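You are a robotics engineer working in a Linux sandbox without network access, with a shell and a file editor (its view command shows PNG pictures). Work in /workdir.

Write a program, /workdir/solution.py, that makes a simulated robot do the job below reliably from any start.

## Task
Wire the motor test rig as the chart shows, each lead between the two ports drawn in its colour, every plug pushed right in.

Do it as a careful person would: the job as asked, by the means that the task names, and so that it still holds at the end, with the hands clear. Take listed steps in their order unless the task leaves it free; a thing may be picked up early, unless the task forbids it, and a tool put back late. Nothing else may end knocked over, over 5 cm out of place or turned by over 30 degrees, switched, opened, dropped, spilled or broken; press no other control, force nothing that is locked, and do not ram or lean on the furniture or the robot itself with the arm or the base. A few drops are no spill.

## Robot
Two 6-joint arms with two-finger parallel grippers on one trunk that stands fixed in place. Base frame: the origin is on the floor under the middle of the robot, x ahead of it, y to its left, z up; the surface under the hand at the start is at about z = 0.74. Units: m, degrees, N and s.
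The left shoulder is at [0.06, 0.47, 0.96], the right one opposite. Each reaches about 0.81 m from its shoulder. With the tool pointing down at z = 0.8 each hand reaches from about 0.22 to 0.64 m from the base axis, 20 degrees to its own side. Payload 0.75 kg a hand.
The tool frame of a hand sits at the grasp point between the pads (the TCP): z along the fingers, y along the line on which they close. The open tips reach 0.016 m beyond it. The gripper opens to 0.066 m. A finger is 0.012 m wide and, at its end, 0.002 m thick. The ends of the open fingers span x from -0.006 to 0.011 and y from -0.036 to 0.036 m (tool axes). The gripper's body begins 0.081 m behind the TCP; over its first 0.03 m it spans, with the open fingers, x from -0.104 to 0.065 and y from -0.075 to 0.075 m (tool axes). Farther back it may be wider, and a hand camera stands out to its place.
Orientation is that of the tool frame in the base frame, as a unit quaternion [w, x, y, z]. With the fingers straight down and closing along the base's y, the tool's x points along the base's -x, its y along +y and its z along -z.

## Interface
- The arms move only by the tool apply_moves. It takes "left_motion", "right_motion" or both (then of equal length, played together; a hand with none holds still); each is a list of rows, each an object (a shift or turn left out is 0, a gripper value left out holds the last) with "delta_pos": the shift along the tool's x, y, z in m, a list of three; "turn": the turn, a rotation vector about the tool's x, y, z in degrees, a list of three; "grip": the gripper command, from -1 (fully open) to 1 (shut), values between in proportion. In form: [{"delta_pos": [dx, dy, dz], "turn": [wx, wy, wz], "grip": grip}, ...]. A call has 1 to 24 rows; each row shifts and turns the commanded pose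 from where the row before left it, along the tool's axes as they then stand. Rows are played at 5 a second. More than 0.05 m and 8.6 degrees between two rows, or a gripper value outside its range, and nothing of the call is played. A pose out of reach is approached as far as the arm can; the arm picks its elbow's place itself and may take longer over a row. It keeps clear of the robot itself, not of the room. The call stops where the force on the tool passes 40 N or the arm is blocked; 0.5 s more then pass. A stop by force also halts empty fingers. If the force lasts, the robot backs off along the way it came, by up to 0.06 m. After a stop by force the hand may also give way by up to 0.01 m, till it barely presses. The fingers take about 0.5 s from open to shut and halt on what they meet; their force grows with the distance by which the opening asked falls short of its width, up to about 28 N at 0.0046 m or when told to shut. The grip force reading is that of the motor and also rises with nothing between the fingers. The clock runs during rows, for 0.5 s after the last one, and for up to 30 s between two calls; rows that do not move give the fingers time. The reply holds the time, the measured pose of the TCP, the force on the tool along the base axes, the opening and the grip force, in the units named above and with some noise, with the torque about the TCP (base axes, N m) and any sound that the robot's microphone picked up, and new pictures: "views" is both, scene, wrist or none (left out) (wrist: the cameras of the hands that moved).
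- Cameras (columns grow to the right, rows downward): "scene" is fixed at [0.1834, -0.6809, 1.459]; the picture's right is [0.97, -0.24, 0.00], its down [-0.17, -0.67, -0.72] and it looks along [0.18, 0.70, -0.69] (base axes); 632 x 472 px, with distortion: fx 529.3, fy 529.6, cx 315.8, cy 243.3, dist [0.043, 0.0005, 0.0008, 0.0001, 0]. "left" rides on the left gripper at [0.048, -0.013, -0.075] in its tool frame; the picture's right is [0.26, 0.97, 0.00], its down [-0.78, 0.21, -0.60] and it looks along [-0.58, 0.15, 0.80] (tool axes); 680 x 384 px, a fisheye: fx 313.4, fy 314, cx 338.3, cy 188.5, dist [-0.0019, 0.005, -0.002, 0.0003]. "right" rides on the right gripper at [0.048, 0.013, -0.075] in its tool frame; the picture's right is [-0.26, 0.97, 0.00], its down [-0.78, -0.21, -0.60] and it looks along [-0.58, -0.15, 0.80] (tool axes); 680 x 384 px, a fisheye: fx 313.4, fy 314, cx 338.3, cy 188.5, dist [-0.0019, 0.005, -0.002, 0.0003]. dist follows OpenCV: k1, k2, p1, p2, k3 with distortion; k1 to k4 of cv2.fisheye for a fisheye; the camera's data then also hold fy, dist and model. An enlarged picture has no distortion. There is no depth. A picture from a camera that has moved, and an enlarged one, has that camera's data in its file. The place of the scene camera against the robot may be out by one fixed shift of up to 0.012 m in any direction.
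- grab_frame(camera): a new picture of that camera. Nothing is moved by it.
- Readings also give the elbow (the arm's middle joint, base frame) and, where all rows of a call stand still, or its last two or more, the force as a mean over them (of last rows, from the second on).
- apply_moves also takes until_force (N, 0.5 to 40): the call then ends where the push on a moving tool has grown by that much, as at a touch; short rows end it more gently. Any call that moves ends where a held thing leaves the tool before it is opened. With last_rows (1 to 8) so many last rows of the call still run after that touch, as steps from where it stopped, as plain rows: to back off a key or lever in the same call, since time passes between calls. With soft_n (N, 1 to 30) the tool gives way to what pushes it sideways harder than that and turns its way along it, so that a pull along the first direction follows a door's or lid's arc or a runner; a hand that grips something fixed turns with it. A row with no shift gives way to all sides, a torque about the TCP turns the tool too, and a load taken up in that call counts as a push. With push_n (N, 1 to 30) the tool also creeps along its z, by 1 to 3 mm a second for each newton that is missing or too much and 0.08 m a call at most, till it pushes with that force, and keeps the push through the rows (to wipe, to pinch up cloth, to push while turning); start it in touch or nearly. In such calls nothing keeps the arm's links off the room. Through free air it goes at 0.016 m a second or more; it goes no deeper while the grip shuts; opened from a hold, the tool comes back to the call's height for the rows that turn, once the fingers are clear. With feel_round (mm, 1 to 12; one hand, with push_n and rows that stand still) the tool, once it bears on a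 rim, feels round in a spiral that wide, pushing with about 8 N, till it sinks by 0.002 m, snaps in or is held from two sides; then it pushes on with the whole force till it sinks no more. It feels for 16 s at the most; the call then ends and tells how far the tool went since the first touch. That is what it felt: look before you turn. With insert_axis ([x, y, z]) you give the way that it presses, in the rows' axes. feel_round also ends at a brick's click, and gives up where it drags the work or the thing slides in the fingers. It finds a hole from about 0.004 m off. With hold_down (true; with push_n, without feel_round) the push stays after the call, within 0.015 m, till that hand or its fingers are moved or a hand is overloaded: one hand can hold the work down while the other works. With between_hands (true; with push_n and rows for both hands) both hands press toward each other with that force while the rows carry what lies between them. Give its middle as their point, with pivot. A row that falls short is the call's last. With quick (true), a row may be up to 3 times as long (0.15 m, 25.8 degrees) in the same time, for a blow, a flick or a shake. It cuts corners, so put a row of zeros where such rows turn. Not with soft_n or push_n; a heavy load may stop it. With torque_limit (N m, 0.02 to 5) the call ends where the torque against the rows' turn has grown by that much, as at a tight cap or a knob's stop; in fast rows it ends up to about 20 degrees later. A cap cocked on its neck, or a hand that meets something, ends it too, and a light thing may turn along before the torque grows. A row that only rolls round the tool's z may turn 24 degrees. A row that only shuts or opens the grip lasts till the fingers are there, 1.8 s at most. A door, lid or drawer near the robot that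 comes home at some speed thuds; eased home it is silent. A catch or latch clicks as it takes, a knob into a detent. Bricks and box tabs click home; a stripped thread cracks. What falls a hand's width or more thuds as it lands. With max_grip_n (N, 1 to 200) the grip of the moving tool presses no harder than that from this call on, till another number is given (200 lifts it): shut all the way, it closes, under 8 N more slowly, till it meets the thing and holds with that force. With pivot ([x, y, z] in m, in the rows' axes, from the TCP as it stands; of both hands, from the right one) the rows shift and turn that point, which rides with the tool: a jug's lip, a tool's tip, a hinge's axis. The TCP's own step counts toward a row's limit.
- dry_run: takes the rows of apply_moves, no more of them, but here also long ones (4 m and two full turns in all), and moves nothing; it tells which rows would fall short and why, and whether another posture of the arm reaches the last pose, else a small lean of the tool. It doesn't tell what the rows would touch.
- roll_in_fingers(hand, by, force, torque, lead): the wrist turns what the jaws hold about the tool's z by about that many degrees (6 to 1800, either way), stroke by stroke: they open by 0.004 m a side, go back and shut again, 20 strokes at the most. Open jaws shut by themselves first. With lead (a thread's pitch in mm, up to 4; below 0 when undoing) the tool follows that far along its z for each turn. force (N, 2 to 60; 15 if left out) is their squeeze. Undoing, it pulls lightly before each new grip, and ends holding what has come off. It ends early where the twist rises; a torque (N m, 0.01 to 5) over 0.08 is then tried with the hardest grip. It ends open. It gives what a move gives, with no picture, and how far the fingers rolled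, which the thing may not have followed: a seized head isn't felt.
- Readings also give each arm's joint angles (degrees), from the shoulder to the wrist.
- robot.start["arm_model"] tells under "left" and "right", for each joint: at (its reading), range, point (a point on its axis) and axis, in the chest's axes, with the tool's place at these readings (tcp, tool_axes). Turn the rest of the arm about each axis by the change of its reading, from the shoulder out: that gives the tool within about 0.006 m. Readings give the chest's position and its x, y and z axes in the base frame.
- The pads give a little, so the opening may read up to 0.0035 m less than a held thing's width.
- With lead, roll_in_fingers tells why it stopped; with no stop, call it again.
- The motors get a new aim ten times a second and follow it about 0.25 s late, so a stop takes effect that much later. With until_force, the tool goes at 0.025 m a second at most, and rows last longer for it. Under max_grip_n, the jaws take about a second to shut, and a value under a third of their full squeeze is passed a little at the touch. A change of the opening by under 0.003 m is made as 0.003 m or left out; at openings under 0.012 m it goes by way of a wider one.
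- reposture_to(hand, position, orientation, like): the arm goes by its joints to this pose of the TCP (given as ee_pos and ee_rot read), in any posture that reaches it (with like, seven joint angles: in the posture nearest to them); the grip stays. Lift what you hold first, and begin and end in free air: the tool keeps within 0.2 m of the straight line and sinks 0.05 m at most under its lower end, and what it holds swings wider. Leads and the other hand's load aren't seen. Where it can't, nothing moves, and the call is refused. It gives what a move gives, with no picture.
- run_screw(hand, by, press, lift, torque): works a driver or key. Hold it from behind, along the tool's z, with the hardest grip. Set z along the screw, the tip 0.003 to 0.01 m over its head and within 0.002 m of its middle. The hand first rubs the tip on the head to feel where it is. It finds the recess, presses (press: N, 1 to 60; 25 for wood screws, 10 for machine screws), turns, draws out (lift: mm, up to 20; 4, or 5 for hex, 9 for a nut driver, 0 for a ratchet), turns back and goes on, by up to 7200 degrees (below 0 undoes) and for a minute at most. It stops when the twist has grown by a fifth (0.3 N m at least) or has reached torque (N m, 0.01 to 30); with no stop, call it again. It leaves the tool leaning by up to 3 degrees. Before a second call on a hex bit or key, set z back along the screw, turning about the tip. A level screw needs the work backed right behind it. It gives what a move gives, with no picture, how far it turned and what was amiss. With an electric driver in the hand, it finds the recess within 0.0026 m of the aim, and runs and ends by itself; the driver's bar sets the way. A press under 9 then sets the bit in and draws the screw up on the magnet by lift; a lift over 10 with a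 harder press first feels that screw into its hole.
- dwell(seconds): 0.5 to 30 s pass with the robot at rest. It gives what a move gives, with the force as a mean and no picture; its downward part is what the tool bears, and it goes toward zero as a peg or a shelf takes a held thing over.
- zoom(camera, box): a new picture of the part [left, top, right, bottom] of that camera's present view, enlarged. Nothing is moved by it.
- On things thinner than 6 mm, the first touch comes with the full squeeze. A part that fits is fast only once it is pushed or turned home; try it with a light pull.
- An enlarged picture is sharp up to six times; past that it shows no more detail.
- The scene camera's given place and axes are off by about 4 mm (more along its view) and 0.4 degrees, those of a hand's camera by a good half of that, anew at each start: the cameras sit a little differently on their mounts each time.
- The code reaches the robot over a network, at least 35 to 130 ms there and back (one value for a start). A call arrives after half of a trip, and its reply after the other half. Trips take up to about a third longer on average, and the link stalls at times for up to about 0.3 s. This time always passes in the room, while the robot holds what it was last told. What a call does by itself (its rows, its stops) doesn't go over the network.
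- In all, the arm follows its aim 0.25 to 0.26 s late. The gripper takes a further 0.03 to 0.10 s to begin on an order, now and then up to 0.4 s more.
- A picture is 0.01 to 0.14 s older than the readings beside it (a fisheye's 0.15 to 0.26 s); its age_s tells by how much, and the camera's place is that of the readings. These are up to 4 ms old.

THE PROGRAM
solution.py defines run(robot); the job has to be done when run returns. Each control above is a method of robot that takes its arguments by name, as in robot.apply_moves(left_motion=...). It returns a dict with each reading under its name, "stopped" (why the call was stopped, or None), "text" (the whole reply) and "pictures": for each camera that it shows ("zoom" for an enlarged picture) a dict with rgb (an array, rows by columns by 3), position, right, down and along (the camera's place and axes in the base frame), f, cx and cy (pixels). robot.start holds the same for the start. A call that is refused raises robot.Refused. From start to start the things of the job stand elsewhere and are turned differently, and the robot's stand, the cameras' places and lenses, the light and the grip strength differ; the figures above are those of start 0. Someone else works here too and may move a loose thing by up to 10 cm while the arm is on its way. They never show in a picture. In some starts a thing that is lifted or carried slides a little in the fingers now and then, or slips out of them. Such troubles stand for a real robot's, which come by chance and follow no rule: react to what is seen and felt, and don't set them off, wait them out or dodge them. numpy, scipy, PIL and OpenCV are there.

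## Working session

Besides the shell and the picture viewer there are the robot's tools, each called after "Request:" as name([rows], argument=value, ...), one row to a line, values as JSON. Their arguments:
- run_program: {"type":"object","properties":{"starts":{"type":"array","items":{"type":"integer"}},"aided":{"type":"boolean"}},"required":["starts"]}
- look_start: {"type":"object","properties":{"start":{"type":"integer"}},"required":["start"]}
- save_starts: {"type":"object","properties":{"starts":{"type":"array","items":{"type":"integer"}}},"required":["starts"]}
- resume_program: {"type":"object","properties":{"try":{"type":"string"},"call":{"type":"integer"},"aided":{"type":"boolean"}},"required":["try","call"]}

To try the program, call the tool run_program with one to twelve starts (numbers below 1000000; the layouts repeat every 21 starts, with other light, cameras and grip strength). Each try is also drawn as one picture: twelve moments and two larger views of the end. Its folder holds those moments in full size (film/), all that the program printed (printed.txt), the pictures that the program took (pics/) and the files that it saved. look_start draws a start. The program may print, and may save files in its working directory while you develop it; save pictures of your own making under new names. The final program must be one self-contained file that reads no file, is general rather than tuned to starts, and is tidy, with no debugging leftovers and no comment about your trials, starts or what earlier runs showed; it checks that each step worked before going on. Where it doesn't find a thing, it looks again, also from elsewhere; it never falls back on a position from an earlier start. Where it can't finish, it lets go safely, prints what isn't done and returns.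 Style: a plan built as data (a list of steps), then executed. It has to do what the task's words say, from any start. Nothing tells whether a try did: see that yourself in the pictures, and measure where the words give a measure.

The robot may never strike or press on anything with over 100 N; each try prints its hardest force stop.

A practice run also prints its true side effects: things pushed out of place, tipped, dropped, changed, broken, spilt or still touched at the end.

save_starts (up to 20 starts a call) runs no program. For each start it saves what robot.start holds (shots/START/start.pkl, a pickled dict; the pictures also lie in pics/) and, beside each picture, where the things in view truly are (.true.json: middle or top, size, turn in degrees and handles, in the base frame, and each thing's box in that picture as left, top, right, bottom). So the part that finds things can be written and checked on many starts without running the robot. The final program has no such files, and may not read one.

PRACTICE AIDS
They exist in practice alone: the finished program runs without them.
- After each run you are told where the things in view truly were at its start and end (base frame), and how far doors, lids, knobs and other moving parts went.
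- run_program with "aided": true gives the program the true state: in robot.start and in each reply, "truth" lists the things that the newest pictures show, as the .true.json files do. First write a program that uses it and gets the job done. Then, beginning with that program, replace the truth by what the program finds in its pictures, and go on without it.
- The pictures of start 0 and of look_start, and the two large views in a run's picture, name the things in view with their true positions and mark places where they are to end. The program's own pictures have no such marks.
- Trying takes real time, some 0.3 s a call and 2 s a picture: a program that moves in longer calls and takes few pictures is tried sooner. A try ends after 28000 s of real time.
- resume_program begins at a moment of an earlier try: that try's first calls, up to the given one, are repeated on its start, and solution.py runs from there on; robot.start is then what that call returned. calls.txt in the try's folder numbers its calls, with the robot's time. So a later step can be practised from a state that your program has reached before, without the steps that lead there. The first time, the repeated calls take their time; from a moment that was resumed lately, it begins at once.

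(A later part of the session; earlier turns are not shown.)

```bash
cd /workdir && cat src/f_plan.py dev.py build.sh summ.py rec.py; cat src/d_chart.py
```

```text
# ---------------------------------------------------------------- the plan

def lead_order(job):
    """The order of the leads in which the fewest loose plugs come to lie under finished leads."""
    def covers(first, later):
        lines = [job.rig.port(port)[1, 3] for port in job.wiring[first]]
        return sum(ramp(abs(line - plug[1, 3]), 0.06, 0.015) for line in lines for plug in job.loose[later])

    cover = {pair: covers(*pair) for pair in itertools.permutations(job.wiring, 2)}
    return min(itertools.permutations(job.wiring),
               key=lambda order: sum(cover[pair] for pair in itertools.combinations(order, 2)))


def wiring_steps(job):
    """Two steps a lead. The far port comes first, with the plug on that side, so the lead opens out."""
    steps = []
    for colour in lead_order(job):
        left, right = job.wiring[colour]
        ports_y = (job.rig.port(left)[1, 3] + job.rig.port(right)[1, 3]) / 2
        ends = [(job.connect, colour, left, 1), (job.connect, colour, right, -1)]
        lies_left = job.loose[colour] and np.mean([plug[1, 3] for plug in job.loose[colour]]) > ports_y
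        steps += ends[::-1] if lies_left else ends
    return steps


def execute(steps):
    for action, *arguments in steps:
        try:
            action(*arguments)
        except Setback as setback:
            print("Not done:", setback)


def run(robot):
    job = Job(robot)
    left, right = job.arms
    execute([(job.calibrate, right), (job.calibrate, left), (job.read_chart,), (job.survey,)])
    wiring = wiring_steps(job)
    execute(wiring + sorted(wiring, key=lambda step: step[2]) + [(job.park, left), (job.park, right)])

# ======== development only
import pickle, time, traceback, builtins, sys
np.set_printoptions(precision=4,suppress=True,linewidth=200)
REC=[]; MOVES=[]; LOG=open('log.txt','w'); CALLS=[0]
def log(*a): builtins.print(f'[p{len(REC)-1} c{CALLS[0]}]',*a,file=LOG,flush=True)
def print(*a): log('!!',*a)
def mm(v): return (np.asarray(v)*1000).round(1)
def dg(v): return np.degrees(v).round(1)
def pl(p): return f'{mm(p[:3,3])} {heading_of(p):.0f}'
def wrap(cls,name,before=None,after=None):
    f=getattr(cls,name)
    def g(self,*a,**k):
        if before: before(self,*a,**k)
        r=f(self,*a,**k)
        if after: after(self,r,*a,**k)
        return r
    setattr(cls,name,g)
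def caller(n=3): return [f.name for f in traceback.extract_stack() if f.name not in('g','look','fit_plug','play','<lambda>','caller','observe')][-1]
_look=Arm.look
def look(self,point=None,half_width=None):
    v=_look(self,point,half_width); v.rec=dict(rgb=cv2.imencode('.jpg',v.rgb,[cv2.IMWRITE_JPEG_QUALITY,97,cv2.IMWRITE_JPEG_SAMPLING_FACTOR,cv2.IMWRITE_JPEG_SAMPLING_FACTOR_444])[1],focal=v.focal,middle=v.middle,lens=v.lens,mount=v.mount,opening=v.opening,tool=v.tool,arm=self.name,
        by=caller(),fits=[],rings=[],angles=self.angles,rising=self.rising,call=CALLS[0],point=point); REC.append(v.rec); return v
Arm.look=look
_fit=fit_plug
def fit_plug(view,colour,guess,spread,*a,**k):
    r=_fit(view,colour,guess,spread,*a,**k); view.rec['fits'].append((colour,view.tool,guess,spread,r.pose,r.score,caller())); return r
_obs=Rig.observe
def observe(self,arm,view,*a,**k):
    r=_obs(self,arm,view,*a,**k); view.rec.update(tool=view.tool,rig=self.frame,seen=r,slack=arm.slack); return r
Rig.observe=observe
_ring=measure_ring
def measure_ring(view,centre,axes,*a,**k):
    r=_ring(view,centre,axes,*a,**k); view.rec['rings'].append((view.tool,centre,axes,r)); return r
_read=Arm.read
def read(self,reply):
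    _read(self,reply); self.reply={k:v for k,v in reply.items() if k!='pictures'}; self.force=np.round(reply[self.name+'_contact_force'])
    if self.heard and self.heard!='snap': log('heard',self.heard)
Arm.read=read
_play=Arm.play
def play(self,commands,*a,**k):
    q0=self.angles
    try: return _play(self,commands,*a,**k)
    finally: MOVES.append(dict(arm=self.name,q0=q0,q=self.angles,qc=self.solve(self.command,self.angles),rising=self.rising,bias=self.lag_bias.copy(),n=len(commands),reply=self.reply,by=[f.name for f in traceback.extract_stack() if f.name!='g'][-4:-1],tool=self.tool,pic=len(REC),call=CALLS[0]))
Arm.play=play
CUR={}
def where(j):
    a=j.working; p=inverse(j.rig.port(CUR['port']))@a.tool@j.hold; return f"tip {mm(placed(p,pin_tip(CUR['colour'])))} rot {dg(rotation_vector(p[:3,:3]))} F {a.force} {a.heard}"
def hs(h): return f'{mm(h[:3,3])} {dg(rotation_vector(h[:3,:3]@leaning(0).T))}'
wrap(Job,'calibrate',after=lambda j,r,a:log('cal',a.name,dg(a.error[:6]),mm(a.error[6:]),j.rig.state[:3]))
wrap(Job,'read_chart',after=lambda j,r:log('chart',j.wiring))
wrap(Job,'survey',after=lambda j,r:[log(c,*[pl(p)+';' for p in j.loose[c]]) for c in COLOURS])
wrap(Job,'connect',before=lambda j,c,p,*a:(CUR.update(job=j,colour=c,port=p),log('=== connect',c,p)))
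wrap(Job,'search',before=lambda j,c:log('search',c),after=lambda j,r,c:log('found',*[pl(p)+';' for p in j.loose[c]]))
wrap(Job,'pick',before=lambda j,g,c,p:log('pick',g.arm.name,g.pitch,g.roll,round(g.cost,1),pl(p)),after=lambda j,r,g,c,p:log(' hold',hs(j.hold),g.arm.opening,'%.2f'%max(f[5] for f in REC[-1]['fits'])))
wrap(Job,'grasp',before=lambda j,g,c,p:log(' style',STYLES.index(g.style)) if g.style!=STYLES[0] else 0)
wrap(Job,'inspect',after=lambda j,r,c,p:log(' inspect',r and mm(placed(inverse(j.rig.port(p)),r[1][:3,3])+X*.014),'%.2f'%max(f[5] for f in REC[-1]['fits'])))
wrap(Job,'relay',before=lambda j,*a:log('relay'))
wrap(Job,'lay_down',before=lambda j,a,c,p:log('lay_down',pl(p)))
wrap(Job,'line_up',after=lambda j,r,*a:log(' lined',where(j),hs(j.hold),'%.2f'%max(f[5] for f in REC[-1]['fits']),REC[-1]['seen']))
wrap(Arm,'push',after=lambda a,r,t,p,f0,f1,**k:log('  push %.0f'%np.linalg.norm(f1),where(CUR['job'])))
class Counting:
    def __init__(s,r): s.r=r; s.start=r.start; s.Refused=r.Refused
    def __getattr__(s,n):
        def f(**k): CALLS[0]+=1; return getattr(s.r,n)(**k)
        return f
_run=run
def run(robot):
    try: _run(Counting(robot))
    except Exception: log(traceback.format_exc()); builtins.print('CRASH')
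    finally: pickle.dump((robot.start,REC,MOVES),open('rec.pkl','wb')); log('end',MOVES[-1]['reply']['time'])
#!/bin/bash
cd /workdir; cat src/[a-f]_*.py "$@" > solution.py; python3 -m py_compile solution.py && wc -l solution.py
import sys,re,glob
SHORT=[('has moved','mv'),('not where it was seen','gone'),('not between','nbtw'),('closed to (\\S+)','cl\\1'),('not seen in the fingers','nsif'),('sits badly','bad'),('does not go in','NOIN'),('not go right in','NOHOME'),('limit at (\\d+)','F\\1'),('left the tool','SLIP'),('cannot reach','reach'),('out of reach','oor'),('no loose','NOLOOSE'),('cannot be gripped','NOGRIP'),('no place','NOPLACE'),('is not in','FAILED'),('blocked','BLOCK')]
for f in sorted(glob.glob(f'runs/{sys.argv[1]}*/log.txt')):
    out=[];cur=None;segs=[]
    for l in open(f):
        m=re.match(r'\[p(-?\d+) c(\d+)\] (.*)',l)
        if not m: segs.append(['',l.strip()]); continue
        p,c,t=m.groups()
        if t.startswith('=== connect'): cur=[t.split()[2][:3]+t.split()[3]+':']; segs.append(cur); continue
        if t.startswith('end'): end=f'{t} s, {p} pics, {c} calls'
        if cur is None:
            if t.startswith('!!') or 'Trace' in t: segs.append(['',t])
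            continue
        if t.startswith('!!'):
            for a,b in SHORT:
                k=re.search(a,t)
                if k: cur.append(k.expand(b)+('' if b=='mv' else '@'+p)); break
            else: cur.append(t+'@'+p)
        elif t=='relay': cur.append('R')
        elif t.startswith('heard'): cur.append(t[6:]+'@'+p)
        elif t.startswith(' inspect'):
            v=re.findall(r'-?\d+\.\d*',t)
            if 'None' in t: cur.append('iNone@'+p)
            elif float(v[0])<-2.5: cur.append('iOUT%s@%s'%(v[0],p))
        elif t.startswith('  push') and 'snap' in t: cur.append('*'+t.split()[1])
    print(f.split('/')[1],end); 
    def comp(s):
        o=[]
        for w in s:
            if o and o[-1][0].split('@')[0]==w.split('@')[0]: o[-1][1]+=1
            else: o.append([w,1])
        return ' '.join(w+(f'x{n}' if n>1 else '') for w,n in o)
    print('   '+' | '.join(comp(s)[:int(sys.argv[2]) if len(sys.argv)>2 else 200] for s in segs if len(s)>1))
from off import *
from plot import grid as G, panel
def load(run):
    f=glob.glob(f'/workdir/runs/{run}*/rec.pkl')[0]; return pickle.load(open(f,'rb'))
def view_of(r):
    p=dict(rgb=cv2.imdecode(r['rgb'],1),f=r['focal'][0],fy=r['focal'][1],cx=r['middle'][0],cy=r['middle'][1])
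    if r['lens'] is not None: p.update(model='fisheye',dist=r['lens'])
    v=View(p,r['tool'],r['mount'],r['opening']); v.rec=r; return v
def dots(im,v,pts,col,rad=14):
    for u in v.project(pts): cv2.circle(im,tuple(np.clip(np.round(u*16),-1e5,1e5).astype(int).tolist()),rad,col,-1,cv2.LINE_AA,4)
def overlay(r,i=None,gamma=.75,marks=True):
    v=view_of(r); im=((v.rgb[:,:,::-1]/255.)**gamma*255).astype(np.uint8); txt=[]
    for colour,tool,guess,spread,p,score,by in r['fits'] if marks else []:
        if score<.55 and by=='find_plugs': continue
        v.set_tool(tool); dots(im,v,next(plug_outline(v,p,colour,.0015)),(255,0,255),20); txt.append((v.project(p[:3,3]),'%s%.2f'%(colour[0],score)))
    for tool,c,axes,res in r['rings'] if marks else []:
        v.set_tool(tool); t=np.linspace(0,6.28,24); circ=(np.outer(np.cos(t),axes[:,1])+np.outer(np.sin(t),axes[:,2]))*.008
        dots(im,v,(res[0] if res else c)+circ,(0,255,0) if res else (0,0,255),20)
    im=im[::-1,::-1].copy()
    for u,s in txt: u=np.array(im.shape[1::-1])-u; cv2.putText(im,s,(int(u[0])-30,int(u[1])),0,.9,(0,255,255),2)
    cv2.putText(im,f"{i} {r['arm'][0]} {r['by']}",(5,30),0,1.1,(0,255,255),2)
    return im
def show(run,idx,cols=4,scale=.5,marks=True,out='v/a.png'):
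    st,R,M=load(run); G([cv2.resize(overlay(R[i],i,marks=marks),None,fx=scale,fy=scale,interpolation=cv2.INTER_AREA) for i in idx if i<len(R)],cols,out)
if __name__=='__main__':
    idx=[j for a in sys.argv[4].split(',') for j in (range(int(a.split(':')[0]),int(a.split(':')[1])+1) if ':' in a else [int(a)])]
    show(sys.argv[1],idx,int(sys.argv[2]),float(sys.argv[3]),len(sys.argv)<6)
# ---------------------------------------------------------------- the chart

CHART = pose([0.2, 0.025, 0.2], about(Y, 25))  # roughly, in the rig's frame, with x into the board
INKS = {"red": (0.9, 0.33, 0.3), "black": (0.27, 0.27, 0.28), "white": (0.92, 0.92, 0.92),
        "yellow": (0.97, 0.83, 0.3), "green": (0.3, 0.62, 0.38), "blue": (0.33, 0.47, 0.78)}


def wiring_on_chart(view, board):
    """The two ports of each colour, or None.

    The chart has a row of dots, one for each port from left to right, and from each a
    line in its lead's colour runs down. The board is sampled at a millimetre a pixel.
    """
    width, height = 521, 301
    points = placed(board, grid(-Y, -Z, (width - 1) / 2000, (height - 1) / 2000, 0.001)).reshape(height, width, 3)
    flat = view.sample(points, view.smooth)
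    paper = cv2.blur(cv2.dilate(flat, np.ones((21, 21))), (21, 21))
    ink = flat / (paper + 1)
    light = cv2.GaussianBlur(ink.max(-1), (0, 0), 1.2)
    around = np.minimum.reduce([np.roll(light, 9, 1), np.roll(light, -9, 1), np.roll(light, 7, 0)])
    dots = cv2.GaussianBlur(around - light, (0, 0), 1.2)
    below = cv2.blur(np.roll(ink, -12, 0), (3, 5))
    names = np.linalg.norm(below[:, :, None] - np.array(list(INKS.values())), axis=-1).argmin(-1)
    columns, votes = np.arange(width), Counter()
    for level, slope in itertools.product(range(30, height - 30), np.arange(-0.1, 0.101, 0.005)):
        rows = (level + slope * (columns - width // 2)).round().astype(int)
        profile = dots[rows, columns]
        peaks = np.flatnonzero((profile > 0.2) & (profile == cv2.dilate(profile, np.ones((21, 1))).ravel()))
        lines = names[rows[peaks], peaks]
        if (np.bincount(lines, minlength=len(INKS)) == 2).all():
            votes[tuple(lines)] += 1
    if not votes or max(votes.values()) < max(4, 0.8 * sum(votes.values())):
        return None
    lines = np.array(max(votes, key=votes.get))
    return {colour: tuple(np.flatnonzero(lines == i).tolist()) for i, colour in enumerate(INKS)}
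```

```bash
cd /workdir && python3 summ.py 012 400; ls runs; ls runs/012_start0; cat runs/012_start0/log.txt | cut -c1-220
```

```text
012_start0 end 1521.8 s, 319 pics, 1157 calls
   whi2: R mv *13 | whi5: gone@31 F40@39x2 SLIP@39 iOUT-2.8@40 *13 | gre10: *16 | gre8: mv *16 | yel9: R mv *16 | yel6: gone@67 *16 | red3: cl0.0@82 bad@85x2 cl0.0@90x4 bad@103 cl0.0@105x4 bad@118 mv cl0.0@121 FAILED@121 | red0: cl0.0@124x3 bad@134 cl0.0@136 bad@140 cl0.0@142 bad@146 cl0.0@148 bad@151x2 cl0.0@156 bad@160x2 cl0.0@165 FAILED@165 | bla1: mv NOIN@193 iNone@195 mv bad@199 mv NOIN@227 iNone@229 mv bad@233x2 cl0.0@238 bad@242 cl0.0@244 bad@248x3 FAILED@254 | bla4: SLIP@256 *13 | blu7: *13 | blu11: mv bad@275 mv *16 | red0: *16 | bla1: *16 | red3: *13
012_start2 end 769.9 s, 172 pics, 539 calls
   bla1: R mv *16 | bla4: mv *13 | red3: mv *13 | red0: mv *16 | whi2: R mv *13 | whi5: gone@66 *16 | gre10: mv *13 | gre8: mv *16 | yel9: R mv R mv R mv bad@106 iNone@108 mv bad@112 mv *13 | yel6: gone@123 *22 | blu7: *13 | blu11: mv bad@148 mv bad@152 mv *13
012_start3 end 1528.1 s, 321 pics, 940 calls
   gre10: *16 | gre8: mv bad@33 iNone@35 mv *13 | yel9: R mv bad@51 mv bad@55 mv bad@60 iNone@62 mv bad@66x2 iNone@73 *16 | yel6: gone@81 *13 | bla1: mv *19 | bla4: mv bad@100 mv *16 | red3: gone@109x2 bad@125 F42@125 pop@125 mv *13 | red0: R mv *16 | whi2: R gone@150 R mv *16 | whi5: R F50@164 R F40@166 R F40@168 R F63@170 R F48@172 R F56@174 R F53@176 R F40@178 R F54@180 R F40@182 R F40@184 R F40@186 R F40@188 R F46@190 R F59@192 FAILED@192 | blu7: R mv *13 | blu11: mv *16 | bla4: iNone@220 F40@253 *16 | whi5: R F51@271 R F40@276 R F47@279 R F60@282 R F40@285 R F40@288 R F40@291 R F56@294 R F40@297 R F51@300 R F40@303 R F55@306 R F45@309 R F47@312 R F40@315 FAILED@315
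012_start4 end 4458.2 s, 1042 pics, 3104 calls
   gre10: bad@21 mv iNone@36 mvx2 bad@41 mvx2 bad@46 mvx2 iNone@62 mv bad@81 F40@81x2 | gre8: thud@81 iNone@96 mvx2 iNone@112 mv bad@118 nbtw@120 iNone@135 mv iNone@150 mv iNone@174x2 mv bad@193 FAILED@193 | yel9: R mv bad@221 iNone@223x2 R gone@239 mv bad@259 iNone@261 mvx2 iNone@277 mv cl3.2@296 mvx2 nbtw@301 FAILED@301 | yel6: mv iNone@334 mv NOIN@366 iNone@368 mv NOIN@399 iNone@401 mv bad@424 iNone@426x2 NOIN@471 iNone@473 NOIN@503 iNone@505 NOIN@535 iNone@537 bad@559 iNone@561 mv bad@565 FAILED@565 | bla1: mvx2 bad@570 *19 | bla4: mvx2 *13 iNone@589 gone@623 F52@626x2 F54@632 F42@635 F47@644 gone@662x3 R mv gone@693 R gone@704 FAILED@704 | red3: cl0.0@706 bad@709 mv bad@713 cl0.0@715 cl1.3@718 cl0.0@720 cl1.9@723 cl0.0@725x2 cl2.2@731 cl0.0@733x2 cl2.2@739 cl0.0@741 FAILED@741 | red0: cl0.0@744 cl1.0@746 cl0.0@749 cl1.3@751 cl0.0@754 pop@756 F40@765 iNone@767 bad@770x2 *16 | whi2: R mv R cl0.0@790 R mv R cl0.0@796 R mv R cl0.0@802 R mv R cl0.0@808 R mv R cl0.0@814 R mv R cl0.0@819 R mv R cl0.0@825 R mv FAILED@828 | whi5: cl0.0@830 mv cl0.0@834 mv cl0.0@837 mv cl0.0@841 mv cl0.0@844 mv cl0.0@848 mv cl0.0@851 mv cl0.0@855 FAILED@855 | blu7: mv cl0.0@858 R cl0.0@862x2 R cl0.0@868x2 R cl0.0@874x2 R cl0.0@880x2 R cl0.0@886x2 R cl0.0@892x2 R cl0.0@898 FAILED@898 | blu11: cl0.0@900x2 R cl0.0@906 mv cl0.0@910 R mv R NOGRIP@912 mv cl0.0@916 R mv R NOGRIP@918 mv cl0.0@922 R mv R NOGRIP@924 FAILED@924 | bla1: iNone@927 R mv R gone@941 R gone@952 R gone@963 R gone@974 F40@996 NOLOOSE@1032 R NOGRIP@1039 reach@1042x7 FAILED@1042 | whi2: R reach@1042 R reach@1042 R reach@1042 R reach@1042 R reach@1042 R reach@1042 R reach@1042 R reach@1042 R reach@1042 R reach@1042 R reach@1042 R reach@1042 R reach@1042 R reach@1042 R reach@1042 FAILED@1042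 | red3: reach@1042x15 FAILED@1042 | bla4: reach@1042x15 FAILED@1042 | whi5: reach@1042x15 FAILED@1042 | yel6: reach@1042x15 FAILED@1042 | blu7: reach@1042x15 FAILED@1042 | gre8: reach@1042x15 FAILED@1042 | yel9: reach@1042x15 FAILED@1042 | gre10: reach@1042x15 FAILED@1042 | blu11: reach@1042x15 FAILED@1042 reach@1042
002_start1
003_start0
004_start0
005_start0
006_start12
006_start7
007_start0
007_start1
007_start11
007_start15
007_start16
007_start3
008_start0
008_start1
008_start11
008_start3
009_start0
009_start3
010_start0
010_start3
011_start0
011_start3
012_start0
012_start2
012_start3
012_start4
calls.txt
film
film.png
log.txt
pics
printed.txt
rec.pkl
solution.py
[p4 c11] cal right [ 0.1  0.1 -0.3  3.  -0.1  2.3] [ 0.9  1.3 -1. ] [ 0.4773 -0.017   0.0094]
[p9 c22] cal left [-1.2 -0.8  0.9  2.4  0.9  0.2] [-0.1  1.5  0.2] [ 0.4806 -0.0246  0.0069]
[p10 c24] chart {'red': (0, 3), 'black': (1, 4), 'white': (2, 5), 'yellow': (6, 9), 'green': (8, 10), 'blue': (7, 11)}
[p18 c41] red [362.1 323.2 745. ] 17; [377.5 271.2 744.6] 16;
[p18 c41] black [382.8 101.3 744.7] -16;
[p18 c41] white [ 402.  -225.3  745.2] -25; [ 426.4 -176.3  745.2] -25;
[p18 c41] yellow [399.8 164.8 745.4] 2; [419.7 216.9 744.9] 1;
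[p18 c41] green [384.3 -95.5 744.6] -14; [398.4 -43.4 744.3] -15;
[p18 c41] blue [ 372.2 -338.2  744.9] -13; [ 384.3 -286.3  744.5] -14;
[p18 c41] === connect white 2
[p18 c41] relay
[p19 c43] pick right 20 0 0.0 [ 426.4 -176.3  745.2] -25
[p20 c45]  style 4
[p22 c52]  hold [-3.7 -0.1 19.3] [-0.  18.9 -0.9] 0.0109 0.83
[p22 c52] lay_down [330.8  25.  746. ] 0
[p22 c57] pick left 20 0 0.0 [330.8  25.  746. ] 0
[p23 c60] !! THROTTLE OUT: the white plug has moved
[p23 c60] pick left 20 0 0.0 [332.6  28.8 745.7] 33
[p26 c69]  hold [ 1.4  0.2 13.5] [-0.1 20.2  0.1] 0.0109 0.78
[p29 c76]  lined tip [-3.4 -0.1  0.2] rot [-0.1 -0.1 -0.1] F [-5.  6.  1.]  [ 1.4  0.2 13.5] [ 0.  19.9 -0. ] 0.88 [2]
[p29 c77]   push 3 tip [ 4.9 -0.4  0.4] rot [-0.2  0.3  0.3] F [-12.   8.   2.] 
[p29 c78]   push 13 tip [14.2  0.3  1.1] rot [-0.1 -0.2  0.6] F [ -1. -10.  -7.] snap
[p29 c79]   push 0 tip [14.1 -0.1  1.1] rot [-0.6 -0.4  1. ] F [ 6. -8. -3.] 
[p30 c83]  inspect [-0.5 -0.7  0. ] 0.76
[p30 c83] === connect white 5
[p30 c83] pick right 25 0 0.3 [ 402.  -225.3  745.2] -25
[p31 c86] !! CONTROLLER IN: the white plug is not where it was seen
[p31 c86] search white
[p32 c88] found [ 367.3 -146.8  745.2] -74;
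[p32 c88] pick right 25 0 0.3 [ 367.3 -146.8  745.2] -74
[p33 c90]  style 4
[p35 c97]  hold [-2.7 -0.2 20.3] [ 0.  24.3 -0.2] 0.0109 0.82
[p38 c104]  lined tip [-3.1  0.6  0.9] rot [ 5.8 -0.2  0.4] F [ -6. -10.   1.]  [-2.5 -0.2 20. ] [ 0.2 24.2  0.1] 0.81 [5]
[p38 c105]   push 3 tip [ 4.7 -0.2 -1. ] rot [6.  0.4 0.4] F [-10.  -8.   0.] 
[p38 c106]   push 13 tip [11.5 -0.2  0.6] rot [6.4 0.3 0.2] F [-19. -10.  -1.] 
[p38 c107]   push 16 tip [11.8 -0.1  0.5] rot [6.7 0.6 0. ] F [-21.  -8.  -2.] 
[p38 c108]   push 16 tip [12.2 -0.4  0.8] rot [6.8 0.4 0. ] F [-18.  -2.  -4.] 
[p38 c109]   push 19 tip [13.2 -0.4  1.2] rot [6.7 0.3 0.1] F [-19.  -4.  -7.] 
[p38 c110]   push 22 tip [14.7 -0.4  1.5] rot [6.8 0.3 0. ] F [-24.  -4.  -6.] 
[p38 c111]   push 0 tip [14.7 -0.7  1.6] rot [ 6.7  0.3 -0.1] F [-4. -9.  0.] 
[p39 c113] !! CONTROLLER IN: the right arm was stopped: stopped in row 6 (right hand): the force on the tool passed its limit at 40 N (the readings are from after the stop); the commanded pose is now the measured one
[p39 c114] !! CONTROLLER IN: the right arm was stopped: stopped in row 5 (right hand): the force on the tool passed its limit at 40 N (the readings are from after the stop); the commanded pose is now the measured one
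[p39 c115] !! CONTROLLER IN: the right arm was stopped: stopped in row 8 (right hand): the held thing left the tool; the commanded pose is now the measured one
[p40 c120]  inspect [-2.8 -0.  -0.6] 0.74
[p41 c126]   push 13 tip [14.8 -0.8  1.4] rot [12.3  0.2 -0.4] F [-9.  3. -0.] snap
[p41 c127]   push 0 tip [14.8 -0.8  1.4] rot [11.9  0.2 -0.6] F [-6. -9.  2.] 
[p41 c130] === connect green 10
[p41 c130] pick right 20 0 0.0 [384.3 -95.5 744.6] -14
[p44 c139]  hold [ 1.7 -0.3 14.3] [ 0.1 20.5 -0.3] 0.0109 0.77
[p46 c144]  lined tip [-6.7  0.1 -0.6] rot [0.1 0.4 0.1] F [-6. -4.  2.]  [ 1.8 -0.3 14. ] [ 0.2 20.7 -0.2] 0.82 [10]
[p46 c145]   push 3 tip [ 7.2 -0.3 -0.8] rot [ 0.3  0.4 -0.2] F [-9. -4.  0.] 
[p46 c146]   push 13 tip [14.3 -0.2 -0.3] rot [0.5 0.2 0.2] F [-14.  -4.  -6.] 
[p46 c147]   push 16 tip [16.2 -0.3  0.6] rot [ 0.7  0.  -0.1] F [-13.   0.  -6.] snap
[p46 c148]   push 0 tip [16.2 -0.5  0.6] rot [ 0.6  0.  -0.1] F [-7. -6.  4.] 
[p47 c152]  inspect [ 0.2  0.1 -0.4] 0.74
[p47 c152] === connect green 8
[p47 c152] pick right 20 0 0.0 [398.4 -43.4 744.3] -15
[p48 c154] !! CONTROLLER C: the green plug has moved
[p48 c154] pick right 20 0 0.0 [404.5 -47.2 744. ] 46
[p51 c163]  hold [ 2.2 -0.3 14.2] [ 0.  19.5  0.5] 0.0109 0.74
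[p54 c170]  lined tip [-3.7  0.5  0.8] rot [ 0.1 -0.   0. ] F [-7. -7.  0.]  [ 2.2 -0.3 14.1] [-0.2 19.6  0. ] 0.78 [8]
[p54 c171]   push 3 tip [ 5.6 -0.1 -1.2] rot [-0.3  0.1 -0.2] F [-10.  -8.   1.] 
[p54 c172]   push 13 tip [13.   0.  -0.5] rot [-0.   0.4 -0.2] F [-17.  -4.  -3.] 
[p54 c173]   push 16 tip [16.8 -0.2  0.4] rot [ 0.2 -0.1 -0.1] F [-13.  -2.  -8.] snap
[p54 c174]   push 0 tip [17.  -0.2  0.3] rot [ 0.  -0.1 -0.3] F [-2. -3.  4.] 
[p55 c178]  inspect [ 0.3 -0.  -0.5] 0.72
[p55 c178] === connect yellow 9
[p55 c178] relay
[p56 c181] pick left 20 0 0.0 [399.8 164.8 745.4] 2
[p59 c190]  hold [ 0.9  0.3 14. ] [-0.  20.6 -0.1] 0.0109 0.80
[p59 c190] lay_down [268.3  -0.  746. ] 0
[p59 c195] pick right 20 0 0.0 [268.3  -0.  746. ] 0
[p60 c198] !! MOTOR U: the yellow plug has moved
[p60 c198] pick right 20 0 0.1 [282.2  -3.  744.2] -42
[p61 c200]  style 4
[p63 c208]  hold [-4.  -0.2 18.9] [-0.  18.5 -1. ] 0.0109 0.88
[p65 c213]  lined tip [-7.2  0.2  0.3] rot [ 0.4  0.3 -0.5] F [-6. -5.  2.]  [-4.  -0.2 18.7] [-0.  18.7 -0.7] 0.86 [9]
[p65 c214]   push 3 tip [ 5.6  0.4 -0.8] rot [ 0.3  0.5 -0.1] F [-10.  -5.   1.] 
[p65 c215]   push 13 tip [12.7  0.2  0. ] rot [0.5 0.4 0.2] F [-16.  -2.  -1.] 
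[p65 c216]   push 16 tip [15.7 -0.1  0.5] rot [ 0.3 -0.1 -0.1] F [-14.  -2.  -7.] 
[p65 c217]   push 16 tip [17.5  0.1  2.7] rot [ 0.6 -0.4  0.2] F [-11.  -2.  -9.] snap
[p65 c218]   push 0 tip [17.5  0.   2.5] rot [ 0.5 -0.4  0.2] F [-7. -5.  3.] 
[p66 c222]  inspect [-0.2  0.3 -0.1] 0.72
[p66 c222] === connect yellow 6
[p66 c222] pick left 25 0 1.3 [419.7 216.9 744.9] 1
[p67 c225] !! CONTROLLER A: the yellow plug is not where it was seen
[p67 c225] search yellow
[p72 c235] found [295.1  95.1 745. ] 91;
[p72 c235] pick right 25 0 0.1 [295.1  95.1 745. ] 91
[p73 c238]  style 5
[p75 c245]  hold [10.  -0.3 12.8] [-0.2 24.6 -1.1] 0.0109 0.88
[p79 c254]  lined tip [-2.9  0.1  0.2] rot [ 5.9  0.4 -0.3] F [-6. -7.  2.]  [10.1 -0.3 12.8] [-0.5 24.4 -1.3] 0.83 [6]
[p79 c255]   push 3 tip [ 5.7  0.  -1.3] rot [ 5.7  0.4 -0.2] F [-11.  -9.  -1.] 
[p79 c256]   push 13 tip [13.3  0.3 -1.2] rot [6.1 0.3 0.2] F [-16.  -5.  -3.] 
[p79 c257]   push 16 tip [16.6 -0.  -0.4] rot [6.3 0.1 0.2] F [-12.   1.  -7.] snap
[p79 c258]   push 0 tip [16.8 -0.  -0.5] rot [6.3 0.1 0.2] F [-5. -7.  2.] 
[p80 c262]  inspect [-0.2 -0.1 -0.3] 0.72
[p80 c262] === connect red 3
[p80 c262] pick left 20 0 0.1 [377.5 271.2 744.6] 16
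[p81 c265]  style 1
[p82 c271] !! CONTROLLER +: the fingers closed to 0.0 mm on the red plug
[p82 c274] pick left 20 0 0.4 [362.1 323.2 745. ] 17
[p85 c284]  hold [-3.2  0.  25.6] [-0.  17.5  1.2] 0.0109 0.84
[p85 c284] !! CONTROLLER +: the red plug sits badly in the fingers
[p85 c284] lay_down [362.1 360.7 746. ] 15
[p85 c289] pick left 30 0 0.6 [362.1 360.7 746. ] 15
[p86 c291]  style 2
[p88 c299]  hold [ 0.4 -0.1 24.7] [ 0.5 26.6  2. ] 0.0109 0.82
[p88 c299] !! CONTROLLER +: the red plug sits badly in the fingers
[p88 c299] lay_down [337.1 398.2 746. ] 15
[p88 c304] pick left 25 0 0.8 [337.1 398.2 746. ] 15
[p89 c306]  style 4
[p90 c312] !! CONTROLLER +: the fingers closed to 0.0 mm on the red plug
[p90 c315] search red
[p91 c317] found [328.7 400.9 744.7] 28;
[p91 c317] pick left 25 0 0.5 [328.7 400.9 744.7] 28
[p92 c319]  style 3
[p93 c325] !! CONTROLLER +: the fingers closed to 0.0 mm on the red plug
[p93 c328] search red
[p94 c330] found [328.5 401.2 744.8] 28;
[p94 c330] pick left 25 0 0.5 [328.5 401.2 744.8] 28
[p95 c332]  style 5
[p96 c338] !! CONTROLLER +: the fingers closed to 0.0 mm on the red plug
[p96 c341] search red
[p97 c343] found [328.9 400.5 744.8] 28;
[p97 c343] pick left 25 0 0.4 [328.9 400.5 744.8] 28
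[p99 c351] !! CONTROLLER +: the fingers closed to 0.0 mm on the red plug
[p99 c354] search red
[p100 c356] found [326.4 407.2 744.6] 32;
[p100 c356] pick left 25 0 0.4 [326.4 407.2 744.6] 32
[p101 c358]  style 2
[p103 c366]  hold [-2.   0.4 25.9] [ 0.2 18.5 -0.6] 0.0109 0.87
[p103 c366] !! CONTROLLER +: the red plug sits badly in the fingers
[p103 c366] lay_down [351.4 382.2 746. ] 30
[p103 c371] pick left 25 0 0.3 [351.4 382.2 746. ] 30
[p104 c373]  style 5
[p105 c379] !! CONTROLLER +: the fingers closed to 0.0 mm on the red plug
[p105 c382] search red
[p106 c384] found [349.6 378.7 744.5] 22;
[p106 c384] pick left 30 0 0.6 [349.6 378.7 744.5] 22
[p107 c386]  style 3
[p108 c392] !! CONTROLLER +: the fingers closed to 0.0 mm on the red plug
[p108 c395] search red
[p109 c397] found [349.8 379.6 744.5] 22;
[p109 c397] pick left 30 0 0.6 [349.8 379.6 744.5] 22
[p110 c399]  style 1
[p111 c405] !! CONTROLLER +: the fingers closed to 0.0 mm on the red plug
[p111 c408] search red
[p112 c410] found [349.7 379.6 744.5] 22;
[p112 c410] pick left 30 0 0.6 [349.7 379.6 744.5] 22
[p113 c412]  style 4
[p114 c418] !! CONTROLLER +: the fingers closed to 0.0 mm on the red plug
[p114 c421] search red
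[p115 c423] found [350.1 379.8 744.7] 21;
[p115 c423] pick left 30 0 0.6 [350.1 379.8 744.7] 21
[p118 c433]  hold [-5.8  0.2 27. ] [ 0.4 26.7 -1.1] 0.0109 0.80
[p118 c433] !! CONTROLLER +: the red plug sits badly in the fingers
[p118 c433] lay_down [325.1 417.3 746. ] 15
[p118 c438] pick left 25 0 0.9 [325.1 417.3 746. ] 15
[p119 c440] !! CONTROLLER +: the red plug has moved
[p119 c440] pick left 25 0 0.4 [312.9 418.5 743.7] 32
[p120 c442]  style 1
[p121 c448] !! CONTROLLER +: the fingers closed to 0.0 mm on the red plug
[p121 c451] !! Not done: the red plug is not in CONTROLLER +
[p121 c451] === connect red 0
[p121 c451] search red
[p122 c453] found [314.5 419.  744.6] 32;
[p122 c453] pick left 25 0 0.6 [314.5 419.  744.6] 32
[p124 c461] !! SUPPLY +: the fingers closed to 0.0 mm on the red plug
[p124 c464] search red
[p125 c466] found [315.  419.1 744.5] 32;
[p125 c466] pick left 25 0 0.6 [315.  419.1 744.5] 32
[p126 c468]  style 1
[p127 c474] !! SUPPLY +: the fingers closed to 0.0 mm on the red plug
[p127 c477] search red
[p128 c479] found [315.1 419.  744.4] 32;
[p128 c479] pick left 25 0 0.6 [315.1 419.  744.4] 32
[p129 c481]  style 3
[p130 c487] !! SUPPLY +: the fingers closed to 0.0 mm on the red plug
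[p130 c490] search red
[p131 c492] found [312.8 418.8 747.1] 32;
[p131 c492] pick left 25 0 0.6 [312.8 418.8 747.1] 32
[p132 c494]  style 2
[p134 c502]  hold [-3.   0.6 26.2] [ 0.1 20.7 -1.9] 0.0109 0.87
[p134 c502] !! SUPPLY +: the red plug sits badly in the fingers
[p134 c502] lay_down [337.8 381.3 746. ] 30
[p134 c507] pick left 20 0 0.4 [337.8 381.3 746. ] 30
[p135 c509]  style 5
[p136 c515] !! SUPPLY +: the fingers closed to 0.0 mm on the red plug
[p136 c518] search red
[p137 c520] found [334.4 375.3 744.7] 25;
[p137 c520] pick left 25 0 0.6 [334.4 375.3 744.7] 25
[p140 c530]  hold [-7.   0.4 26.3] [ 0.1 21.7 -0.6] 0.0109 0.82
[p140 c530] !! SUPPLY +: the red plug sits badly in the fingers
[p140 c530] lay_down [359.4 350.3 746. ] 30
[p140 c535] pick left 20 0 0.1 [359.4 350.3 746. ] 30
[p141 c537]  style 4
[p142 c543] !! SUPPLY +: the fingers closed to 0.0 mm on the red plug
[p142 c546] search red
[p143 c548] found [373.4 277.6 744.7] 8; [358.1 345.4 744.4] 18;
[p143 c548] pick left 15 0 0.5 [358.1 345.4 744.4] 18
[p144 c550]  style 1
[p146 c558]  hold [-9.9  0.3 24.4] [ 0.2 13.7 -0.6] 0.0109 0.84
[p146 c558] !! SUPPLY +: the red plug sits badly in the fingers
[p146 c558] lay_down [358.1 307.9 746. ] 15
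[p146 c563] pick left 20 0 0.3 [358.1 307.9 746. ] 15
[p147 c565]  style 4
[p148 c571] !! SUPPLY +: the fingers closed to 0.0 mm on the red plug
[p148 c574] pick left 15 0 0.3 [373.4 277.6 744.7] 8
[p149 c576]  style 3
[p151 c584]  hold [ 2.4 -0.1 23.1] [ 1.1 15.2  0.4] 0.0109 0.86
[p151 c584] !! SUPPLY +: the red plug sits badly in the fingers
[p151 c584] lay_down [373.4 240.1 746. ] 0
[p151 c589] pick left 15 0 0.2 [373.4 240.1 746. ] 0
[p152 c591]  style 2
[p154 c599]  hold [ 6.6  0.3 18.8] [-0.  14.8  0.8] 0.0109 0.82
[p154 c599] !! SUPPLY +: the red plug sits badly in the fingers
[p154 c599] lay_down [373.4 202.6 746. ] 0
[p154 c604] pick left 20 0 0.1 [373.4 202.6 746. ] 0
[p155 c606]  style 5
[p156 c612] !! SUPPLY +: the fingers closed to 0.0 mm on the red plug
[p156 c615] search red
[p157 c617] found [364.9 308.2 744.8] 16; [373.3 200.1 744.9] -2;
[p157 c617] pick left 20 0 0.3 [364.9 308.2 744.8] 16
[p158 c619]  style 1
[p160 c627]  hold [-5.6  0.1 25.1] [ 0.  18.3  0.9] 0.0109 0.83
[p160 c627] !! SUPPLY +: the red plug sits badly in the fingers
[p160 c627] lay_down [364.9 345.7 746. ] 15
[p160 c632] pick left 15 0 0.7 [364.9 345.7 746. ] 15
[p163 c642]  hold [-1.1  0.1 24.2] [-0.3 13.9  1.7] 0.0109 0.82
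[p163 c642] !! SUPPLY +: the red plug sits badly in the fingers
[p163 c642] lay_down [364.9 308.2 746. ] 15
[p163 c647] pick left 20 0 0.3 [364.9 308.2 746. ] 15
[p164 c649]  style 4
[p165 c655] !! SUPPLY +: the fingers closed to 0.0 mm on the red plug
[p165 c658] !! Not done: the red plug is not in SUPPLY +
[p165 c658] === connect black 1
[p165 c658] pick left 20 0 0.0 [382.8 101.3 744.7] -16
[p166 c660] !! SUPPLY -: the black plug has moved
[p166 c660] pick left 20 0 0.0 [387.8  97.7 743.5] 53
[p167 c662]  style 4
[p169 c670]  hold [ 0.3  0.3 15.9] [ 0.1 20.1  1.1] 0.0109 0.88
[p177 c687]  lined tip [-4.8 -0.6  3. ] rot [ 0.2  0.3 -0.1] F [-5.  3.  0.]  [ 0.   0.4 16.4] [-0.  19.5  0.6] 0.84 [1]
[p177 c688]   push 3 tip [ 2.1 -1.5  3.5] rot [-0.4  0.3  0.2] F [-23.   7.   8.] 
[p185 c705]  lined tip [-2.   0.4  2.6] rot [ 0.1 -0.2 -0.1] F [ 1. -1.  2.]  [ 0.1  0.4 16.2] [-0.2 17.5 -0.1] 0.82 [1]
[p185 c706]   push 3 tip [ 1.9 -0.9  4.2] rot [-0.1  0.5  0.4] F [-21.   8.   8.] 
[p193 c723]  lined tip [-2.1  0.4  2.7] rot [ 0.1 -0.4 -0.6] F [ 1. -2.  2.]  [ 0.1  0.4 16.2] [-0.1 17.5 -0. ] 0.85 [1]
[p193 c724]   push 3 tip [ 2.6 -0.8  4.9] rot [-0.3  0.3  0.2] F [-18.   8.   6.] 
[p193 c725] !! SUPPLY -: the black plug does not go in
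[p193 c726] lay_down [325.3 160.2 746. ] 0
[p195 c735]  inspect None 0.14
[p195 c735] pick left 20 0 0.0 [325.3 160.2 746. ] 0
[p196 c737] !! SUPPLY -: the black plug has moved
[p196 c737] pick left 20 0 0.0 [352.9 175.4 744.3] 40
[p197 c739]  style 3
[p199 c747]  hold [ 3.7  0.3 18.6] [ 0.4 20.5 -0.1] 0.0109 0.81
[p199 c747] !! SUPPLY -: the black plug sits badly in the fingers
[p199 c747] lay_down [365.4 237.9 746. ] 15
[p199 c752] pick left 20 0 0.0 [365.4 237.9 746. ] 15
[p200 c754] !! SUPPLY -: the black plug has moved
[p200 c754] pick left 20 0 0.0 [366.5 232.5 744.6] 52
[p203 c764]  hold [ 3.   0.3 17.4] [ 0.3 20.4 -0.4] 0.0109 0.87
[p211 c781]  lined tip [-2.2 -1.1  2.7] rot [-0.  -0.4  0.3] F [-0.  1.  2.]  [ 2.9  0.4 17.9] [ 0.3 19.9 -0.3] 0.79 [1]
[p211 c782]   push 3 tip [ 2.1 -1.8  2.2] rot [0.2 0.2 0.1] F [-17.   6.   5.] 
[p219 c799]  lined tip [-2.2  0.6  1.7] rot [ 0.8 -0.4 -0. ] F [ 2. -1.  1.]  [ 2.9  0.4 17.7] [ 0.3 19.9 -0.1] 0.81 [1]
[p219 c800]   push 3 tip [ 2.2 -1.4  2.7] rot [0.6 0.5 0.4] F [-20.   7.   6.] 
[p227 c817]  lined tip [-3.   0.3  2.5] rot [ 0.4 -0.1  0. ] F [ 2. -1.  2.]  [ 2.9  0.4 17.8] [ 0.2 19.8  0.1] 0.82 [1]
[p227 c818]   push 3 tip [ 2.6 -0.3  2.8] rot [0.1 0.3 0.3] F [-21.   8.   9.] 
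[p227 c819] !! SUPPLY -: the black plug does not go in
[p227 c820] lay_down [329.  257.5 746. ] 0
[p229 c829]  inspect None 0.16
[p229 c829] pick left 15 0 0.5 [329.  257.5 746. ] 0
[p230 c831] !! SUPPLY -: the black plug has moved
[p230 c831] pick left 20 0 0.0 [327.1 253.8 742.9] 22
[p231 c833]  style 2
[p233 c841]  hold [ 7.8  0.4 20.6] [-0.3 20.4 -0.2] 0.0109 0.83
[p233 c841] !! SUPPLY -: the black plug sits badly in the fingers
[p233 c841] lay_down [377.1 253.8 746. ] 15
[p233 c846] pick left 20 0 0.0 [377.1 253.8 746. ] 15
[p234 c848]  style 1
[p236 c856]  hold [-1.1  0.4 21.4] [-0.  20.2  0.3] 0.0109 0.86
[p236 c856] !! SUPPLY -: the black plug sits badly in the fingers
[p236 c856] lay_down [339.6 266.3 746. ] 15
[p236 c861] pick left 20 0 0.1 [339.6 266.3 746. ] 15
[p237 c863]  style 5
[p238 c869] !! SUPPLY -: the fingers closed to 0.0 mm on the black plug
[p238 c872] search black
[p239 c874] found [331.2 278.3 743.8] 34;
[p239 c874] pick left 20 0 0.0 [331.2 278.3 743.8] 34
[p240 c876]  style 3
[p242 c884]  hold [ 4.1  0.6 22.9] [-0.1 19.7 -0.7] 0.0109 0.86
[p242 c884] !! SUPPLY -: the black plug sits badly in the fingers
[p242 c884] lay_down [356.2 240.8 746. ] 15
[p242 c889] pick left 20 0 0.0 [356.2 240.8 746. ] 15
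[p243 c891]  style 4
[p244 c897] !! SUPPLY -: the fingers closed to 0.0 mm on the black plug
[p244 c900] search black
[p245 c902] found [356.6 245.7 744.4] 21;
[p245 c902] pick left 20 0 0.0 [356.6 245.7 744.4] 21
[p246 c904]  style 1
[p248 c912]  hold [-0.2  0.2 22.9] [ 0.3 19.6  0.9] 0.0109 0.86
[p248 c912] !! SUPPLY -: the black plug sits badly in the fingers
[p248 c912] lay_down [331.6 270.7 746. ] 15
[p248 c917] pick left 20 0 0.1 [331.6 270.7 746. ] 15
[p251 c927]  hold [ 3.2  0.2 21.2] [ 0.4 21.6  0.7] 0.0109 0.86
[p251 c927] !! SUPPLY -: the black plug sits badly in the fingers
[p251 c927] lay_down [369.1 245.7 746. ] 15
[p251 c932] pick left 20 0 0.0 [369.1 245.7 746. ] 15
[p252 c934]  style 5
[p254 c942]  hold [14.9  0.5 19.2] [ 0.8 21.6  0.9] 0.0109 0.90
[p254 c942] !! SUPPLY -: the black plug sits badly in the fingers
[p254 c942] lay_down [344.1 270.7 746. ] 15
[p254 c947] !! Not done: the black plug is not in SUPPLY -
[p254 c947] === connect black 4
[p254 c947] pick left 25 0 0.3 [344.1 270.7 746. ] 15
[p255 c949]  style 4
[p256 c956] !! CONTROLLER -: the left arm was stopped: stopped in row 3 (left hand): the held thing left the tool; the commanded pose is now the measured one
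[p256 c959] search black
[p257 c961] found [346.1 265.6 744.6] 20;
[p257 c961] pick left 20 0 0.2 [346.1 265.6 744.6] 20
[p258 c963]  style 1
[p260 c971]  hold [-2.   0.3 13.3] [ 0.  21.   0.4] 0.0109 0.85
[p263 c978]  lined tip [-3.  -0.2  0.1] rot [-6.2 -0.2  0.1] F [ 2. -3. -4.]  [-1.9  0.3 13.2] [-0.1 21.1  0.3] 0.77 [4]
[p263 c979]   push 3 tip [ 6.9  0.4 -1.5] rot [-6.1  0.1 -0. ] F [-13.  12.   4.] 
[p263 c980]   push 13 tip [16.7  1.4 -0. ] rot [-6.2  0.   0.3] F [ -1. -13.  -7.] snap
[p263 c981]   push 0 tip [16.6  1.  -0.1] rot [-6.3  0.2  0. ] F [ 5. -8. -6.] 
[p264 c985]  inspect [ 0.3  0.1 -0.7] 0.68
[p264 c985] === connect blue 7
[p264 c985] pick right 20 0 0.1 [ 384.3 -286.3  744.5] -14
[p267 c995]  hold [ 2.  -0.3 13.9] [-0.1 19.1 -1.3] 0.0109 0.80
[p270 c1002]  lined tip [-2.3  0.3  1.1] rot [ 0.5 -0.   0.2] F [-5. -8.  1.]  [ 2.  -0.3 13.9] [ 0.3 19.  -1. ] 0.74 [7]
[p270 c1003]   push 3 tip [ 6.   0.2 -0.5] rot [0.2 0.3 0.1] F [-12.  -8.   0.] 
[p270 c1004]   push 13 tip [17.3 -0.1  0.2] rot [ 0.9 -0.2 -0. ] F [-11.   0.  -8.] snap
[p270 c1005]   push 0 tip [17.5 -0.1  0.2] rot [ 0.9 -0.2 -0.1] F [-6. -6.  1.] 
[p271 c1009]  inspect [ 0.8  0.6 -0.3] 0.75
[p271 c1009] === connect blue 11
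[p271 c1009] pick right 15 0 0.5 [ 372.2 -338.2  744.9] -13
[p272 c1011] !! MOTOR W: the blue plug has moved
[p272 c1011] pick right 20 0 0.0 [ 375.6 -323.2  744.6] -66
[p273 c1013]  style 5
[p275 c1020]  hold [10.6 -0.5 13.9] [-0.1 20.1 -1.1] 0.0109 0.82
[p275 c1020] !! MOTOR W: the blue plug sits badly in the fingers
[p275 c1020] lay_down [ 338.1 -335.7  746. ] -45
[p275 c1025] pick right 20 0 0.0 [ 338.1 -335.7  746. ] -45
[p276 c1027] !! MOTOR W: the blue plug has moved
[p276 c1027] pick right 20 0 0.0 [ 339.5 -332.1  744.3] -81
[p279 c1036]  hold [ 2.  -0.4 14.5] [-0.1 19.5  0.5] 0.0109 0.76
[p281 c1041]  lined tip [-6.1 -0.4  0.2] rot [-0.2  0.3 -0.1] F [-6. -3.  1.]  [ 2.3 -0.3 13.9] [-0.1 19.8  0.7] 0.84 [11]
[p281 c1042]   push 3 tip [ 5.5 -0.3 -0.6] rot [-0.2  0.3 -0. ] F [-11.  -5.   1.] 
[p281 c1043]   push 13 tip [12.7 -0.6 -0.1] rot [ 0.   0.3 -0.3] F [-18.  -3.  -2.] 
[p281 c1044]   push 16 tip [15.  -0.1  0.1] rot [-0.1  0.  -0.3] F [-16.  -1.  -6.] 
[p281 c1045]   push 16 tip [16.7 -0.5  1.1] rot [ 0.  -0.3 -0.5] F [-12.   1.  -8.] snap
[p281 c1046]   push 0 tip [16.8 -0.5  1. ] rot [-0.1 -0.2 -0.8] F [-8. -4.  2.] 
[p282 c1050]  inspect [-0.1  0.3 -0.4] 0.71
[p282 c1050] === connect red 0
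[p282 c1050] pick left 20 0 0.1 [373.3 200.1 744.9] -2
[p285 c1060]  hold [ 1.8  0.3 13.3] [-0.2 18.6 -0.9] 0.0109 0.78
[p288 c1067]  lined tip [-3.7 -0.9  0.2] rot [-0.1 -0.   0.1] F [-6.  4.  1.]  [ 1.8  0.3 13.3] [-0.4 18.4 -0.6] 0.77 [0]
[p288 c1068]   push 3 tip [ 6.7  0.  -0.1] rot [-0.4  0.4  0.2] F [-12.   5.   2.] 
[p288 c1069]   push 13 tip [13.6  1.1  0.6] rot [-0.3  0.1  0.8] F [-4. -6. -7.] 
[p288 c1070]   push 16 tip [17.4  0.8  1.5] rot [-0.5 -0.3  0.6] F [ -2.  -6. -13.] snap
[p288 c1071]   push 0 tip [17.4  0.5  1.4] rot [-0.7 -0.3  0.5] F [ 6. -4. -7.] 
[p289 c1075]  inspect [-0.3  0.5 -0. ] 0.63
[p289 c1075] === connect black 1
[p289 c1075] search black
[p293 c1083] found [432.8  81.9 745.9] 40;
[p293 c1083] pick left 25 0 0.2 [432.8  81.9 745.9] 40
[p296 c1092]  hold [ 1.2  0.4 13.2] [-0.  24.5  0.3] 0.0109 0.72
[p300 c1101]  lined tip [-3.2 -0.  -0.2] rot [-0.   0.2  0.1] F [-3.  3.  2.]  [ 1.   0.4 13.4] [ 0.1 24.5  0. ] 0.83 [1]
[p300 c1102]   push 3 tip [ 6.7  0.3 -0.8] rot [ 0.3  0.2 -0.1] F [-7.  2.  1.] 
[p300 c1103]   push 13 tip [14.2  0.7  0.1] rot [-0.   0.1  0.7] F [-5. -6. -6.] 
[p300 c1104]   push 16 tip [17.6  0.7  1.3] rot [-0.1 -0.3  0.4] F [-3. -7. -9.] snap
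[p300 c1105]   push 0 tip [17.4  0.5  1.2] rot [-0.3 -0.4  0.7] F [ 2. -3. -5.] 
[p301 c1109]  inspect [-0.8 -0.3 -0.6] 0.68
[p301 c1109] === connect white 2
[p302 c1111]  inspect [-0.3 -0.4 -0.3] 0.74
[p302 c1111] === connect red 3
[p302 c1111] search red
[p305 c1117] found [409.5 341.3 745.9] 26;
[p305 c1117] pick left 20 0 0.1 [409.5 341.3 745.9] 26
[p306 c1119]  style 4
[p308 c1126]  hold [-5.5  0.3 17.4] [ 0.1 20.4 -0.3] 0.0109 0.86
[p310 c1131]  lined tip [-6.1  0.6 -0.3] rot [ 0.3  0.  -0. ] F [-6.  9.  1.]  [-5.4  0.4 17.2] [ 0.3 20.5 -0.5] 0.73 [3]
[p310 c1132]   push 3 tip [ 5.7  0.4 -0.6] rot [0.4 0.5 0.2] F [-10.  10.   1.] 
[p310 c1133]   push 13 tip [16.   0.9  1.1] rot [0.1 0.  0.2] F [ -2. -13.  -5.] snap
[p310 c1134]   push 0 tip [15.9  0.6  1.1] rot [0.  0.2 0.2] F [ 4. -4. -6.] 
[p311 c1138]  inspect [-1.1  0.3 -0.2] 0.64
[p311 c1138] === connect black 4
[p312 c1140]  inspect [-1.  -0.1 -0.4] 0.56
[p312 c1140] === connect white 5
[p313 c1142]  inspect [-1.  -1.2 -0.4] 0.75
[p313 c1142] === connect yellow 6
[p314 c1145]  inspect [ 0.7  0.4 -0.5] 0.71
[p314 c1145] === connect blue 7
[p315 c1147]  inspect [ 0.4 -0.9 -0.8] 0.72
[p315 c1147] === connect green 8
[p316 c1149]  inspect [ 0.1 -0.5 -0.6] 0.66
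[p316 c1149] === connect yellow 9
[p317 c1151]  inspect [-1.   0.1 -0.5] 0.73
[p317 c1151] === connect green 10
[p318 c1153]  inspect [-0.6 -0.1 -0.5] 0.72
[p318 c1153] === connect blue 11
[p319 c1155]  inspect [-0.3 -0.5 -0.3] 0.71
[p319 c1157] end 1521.8
```

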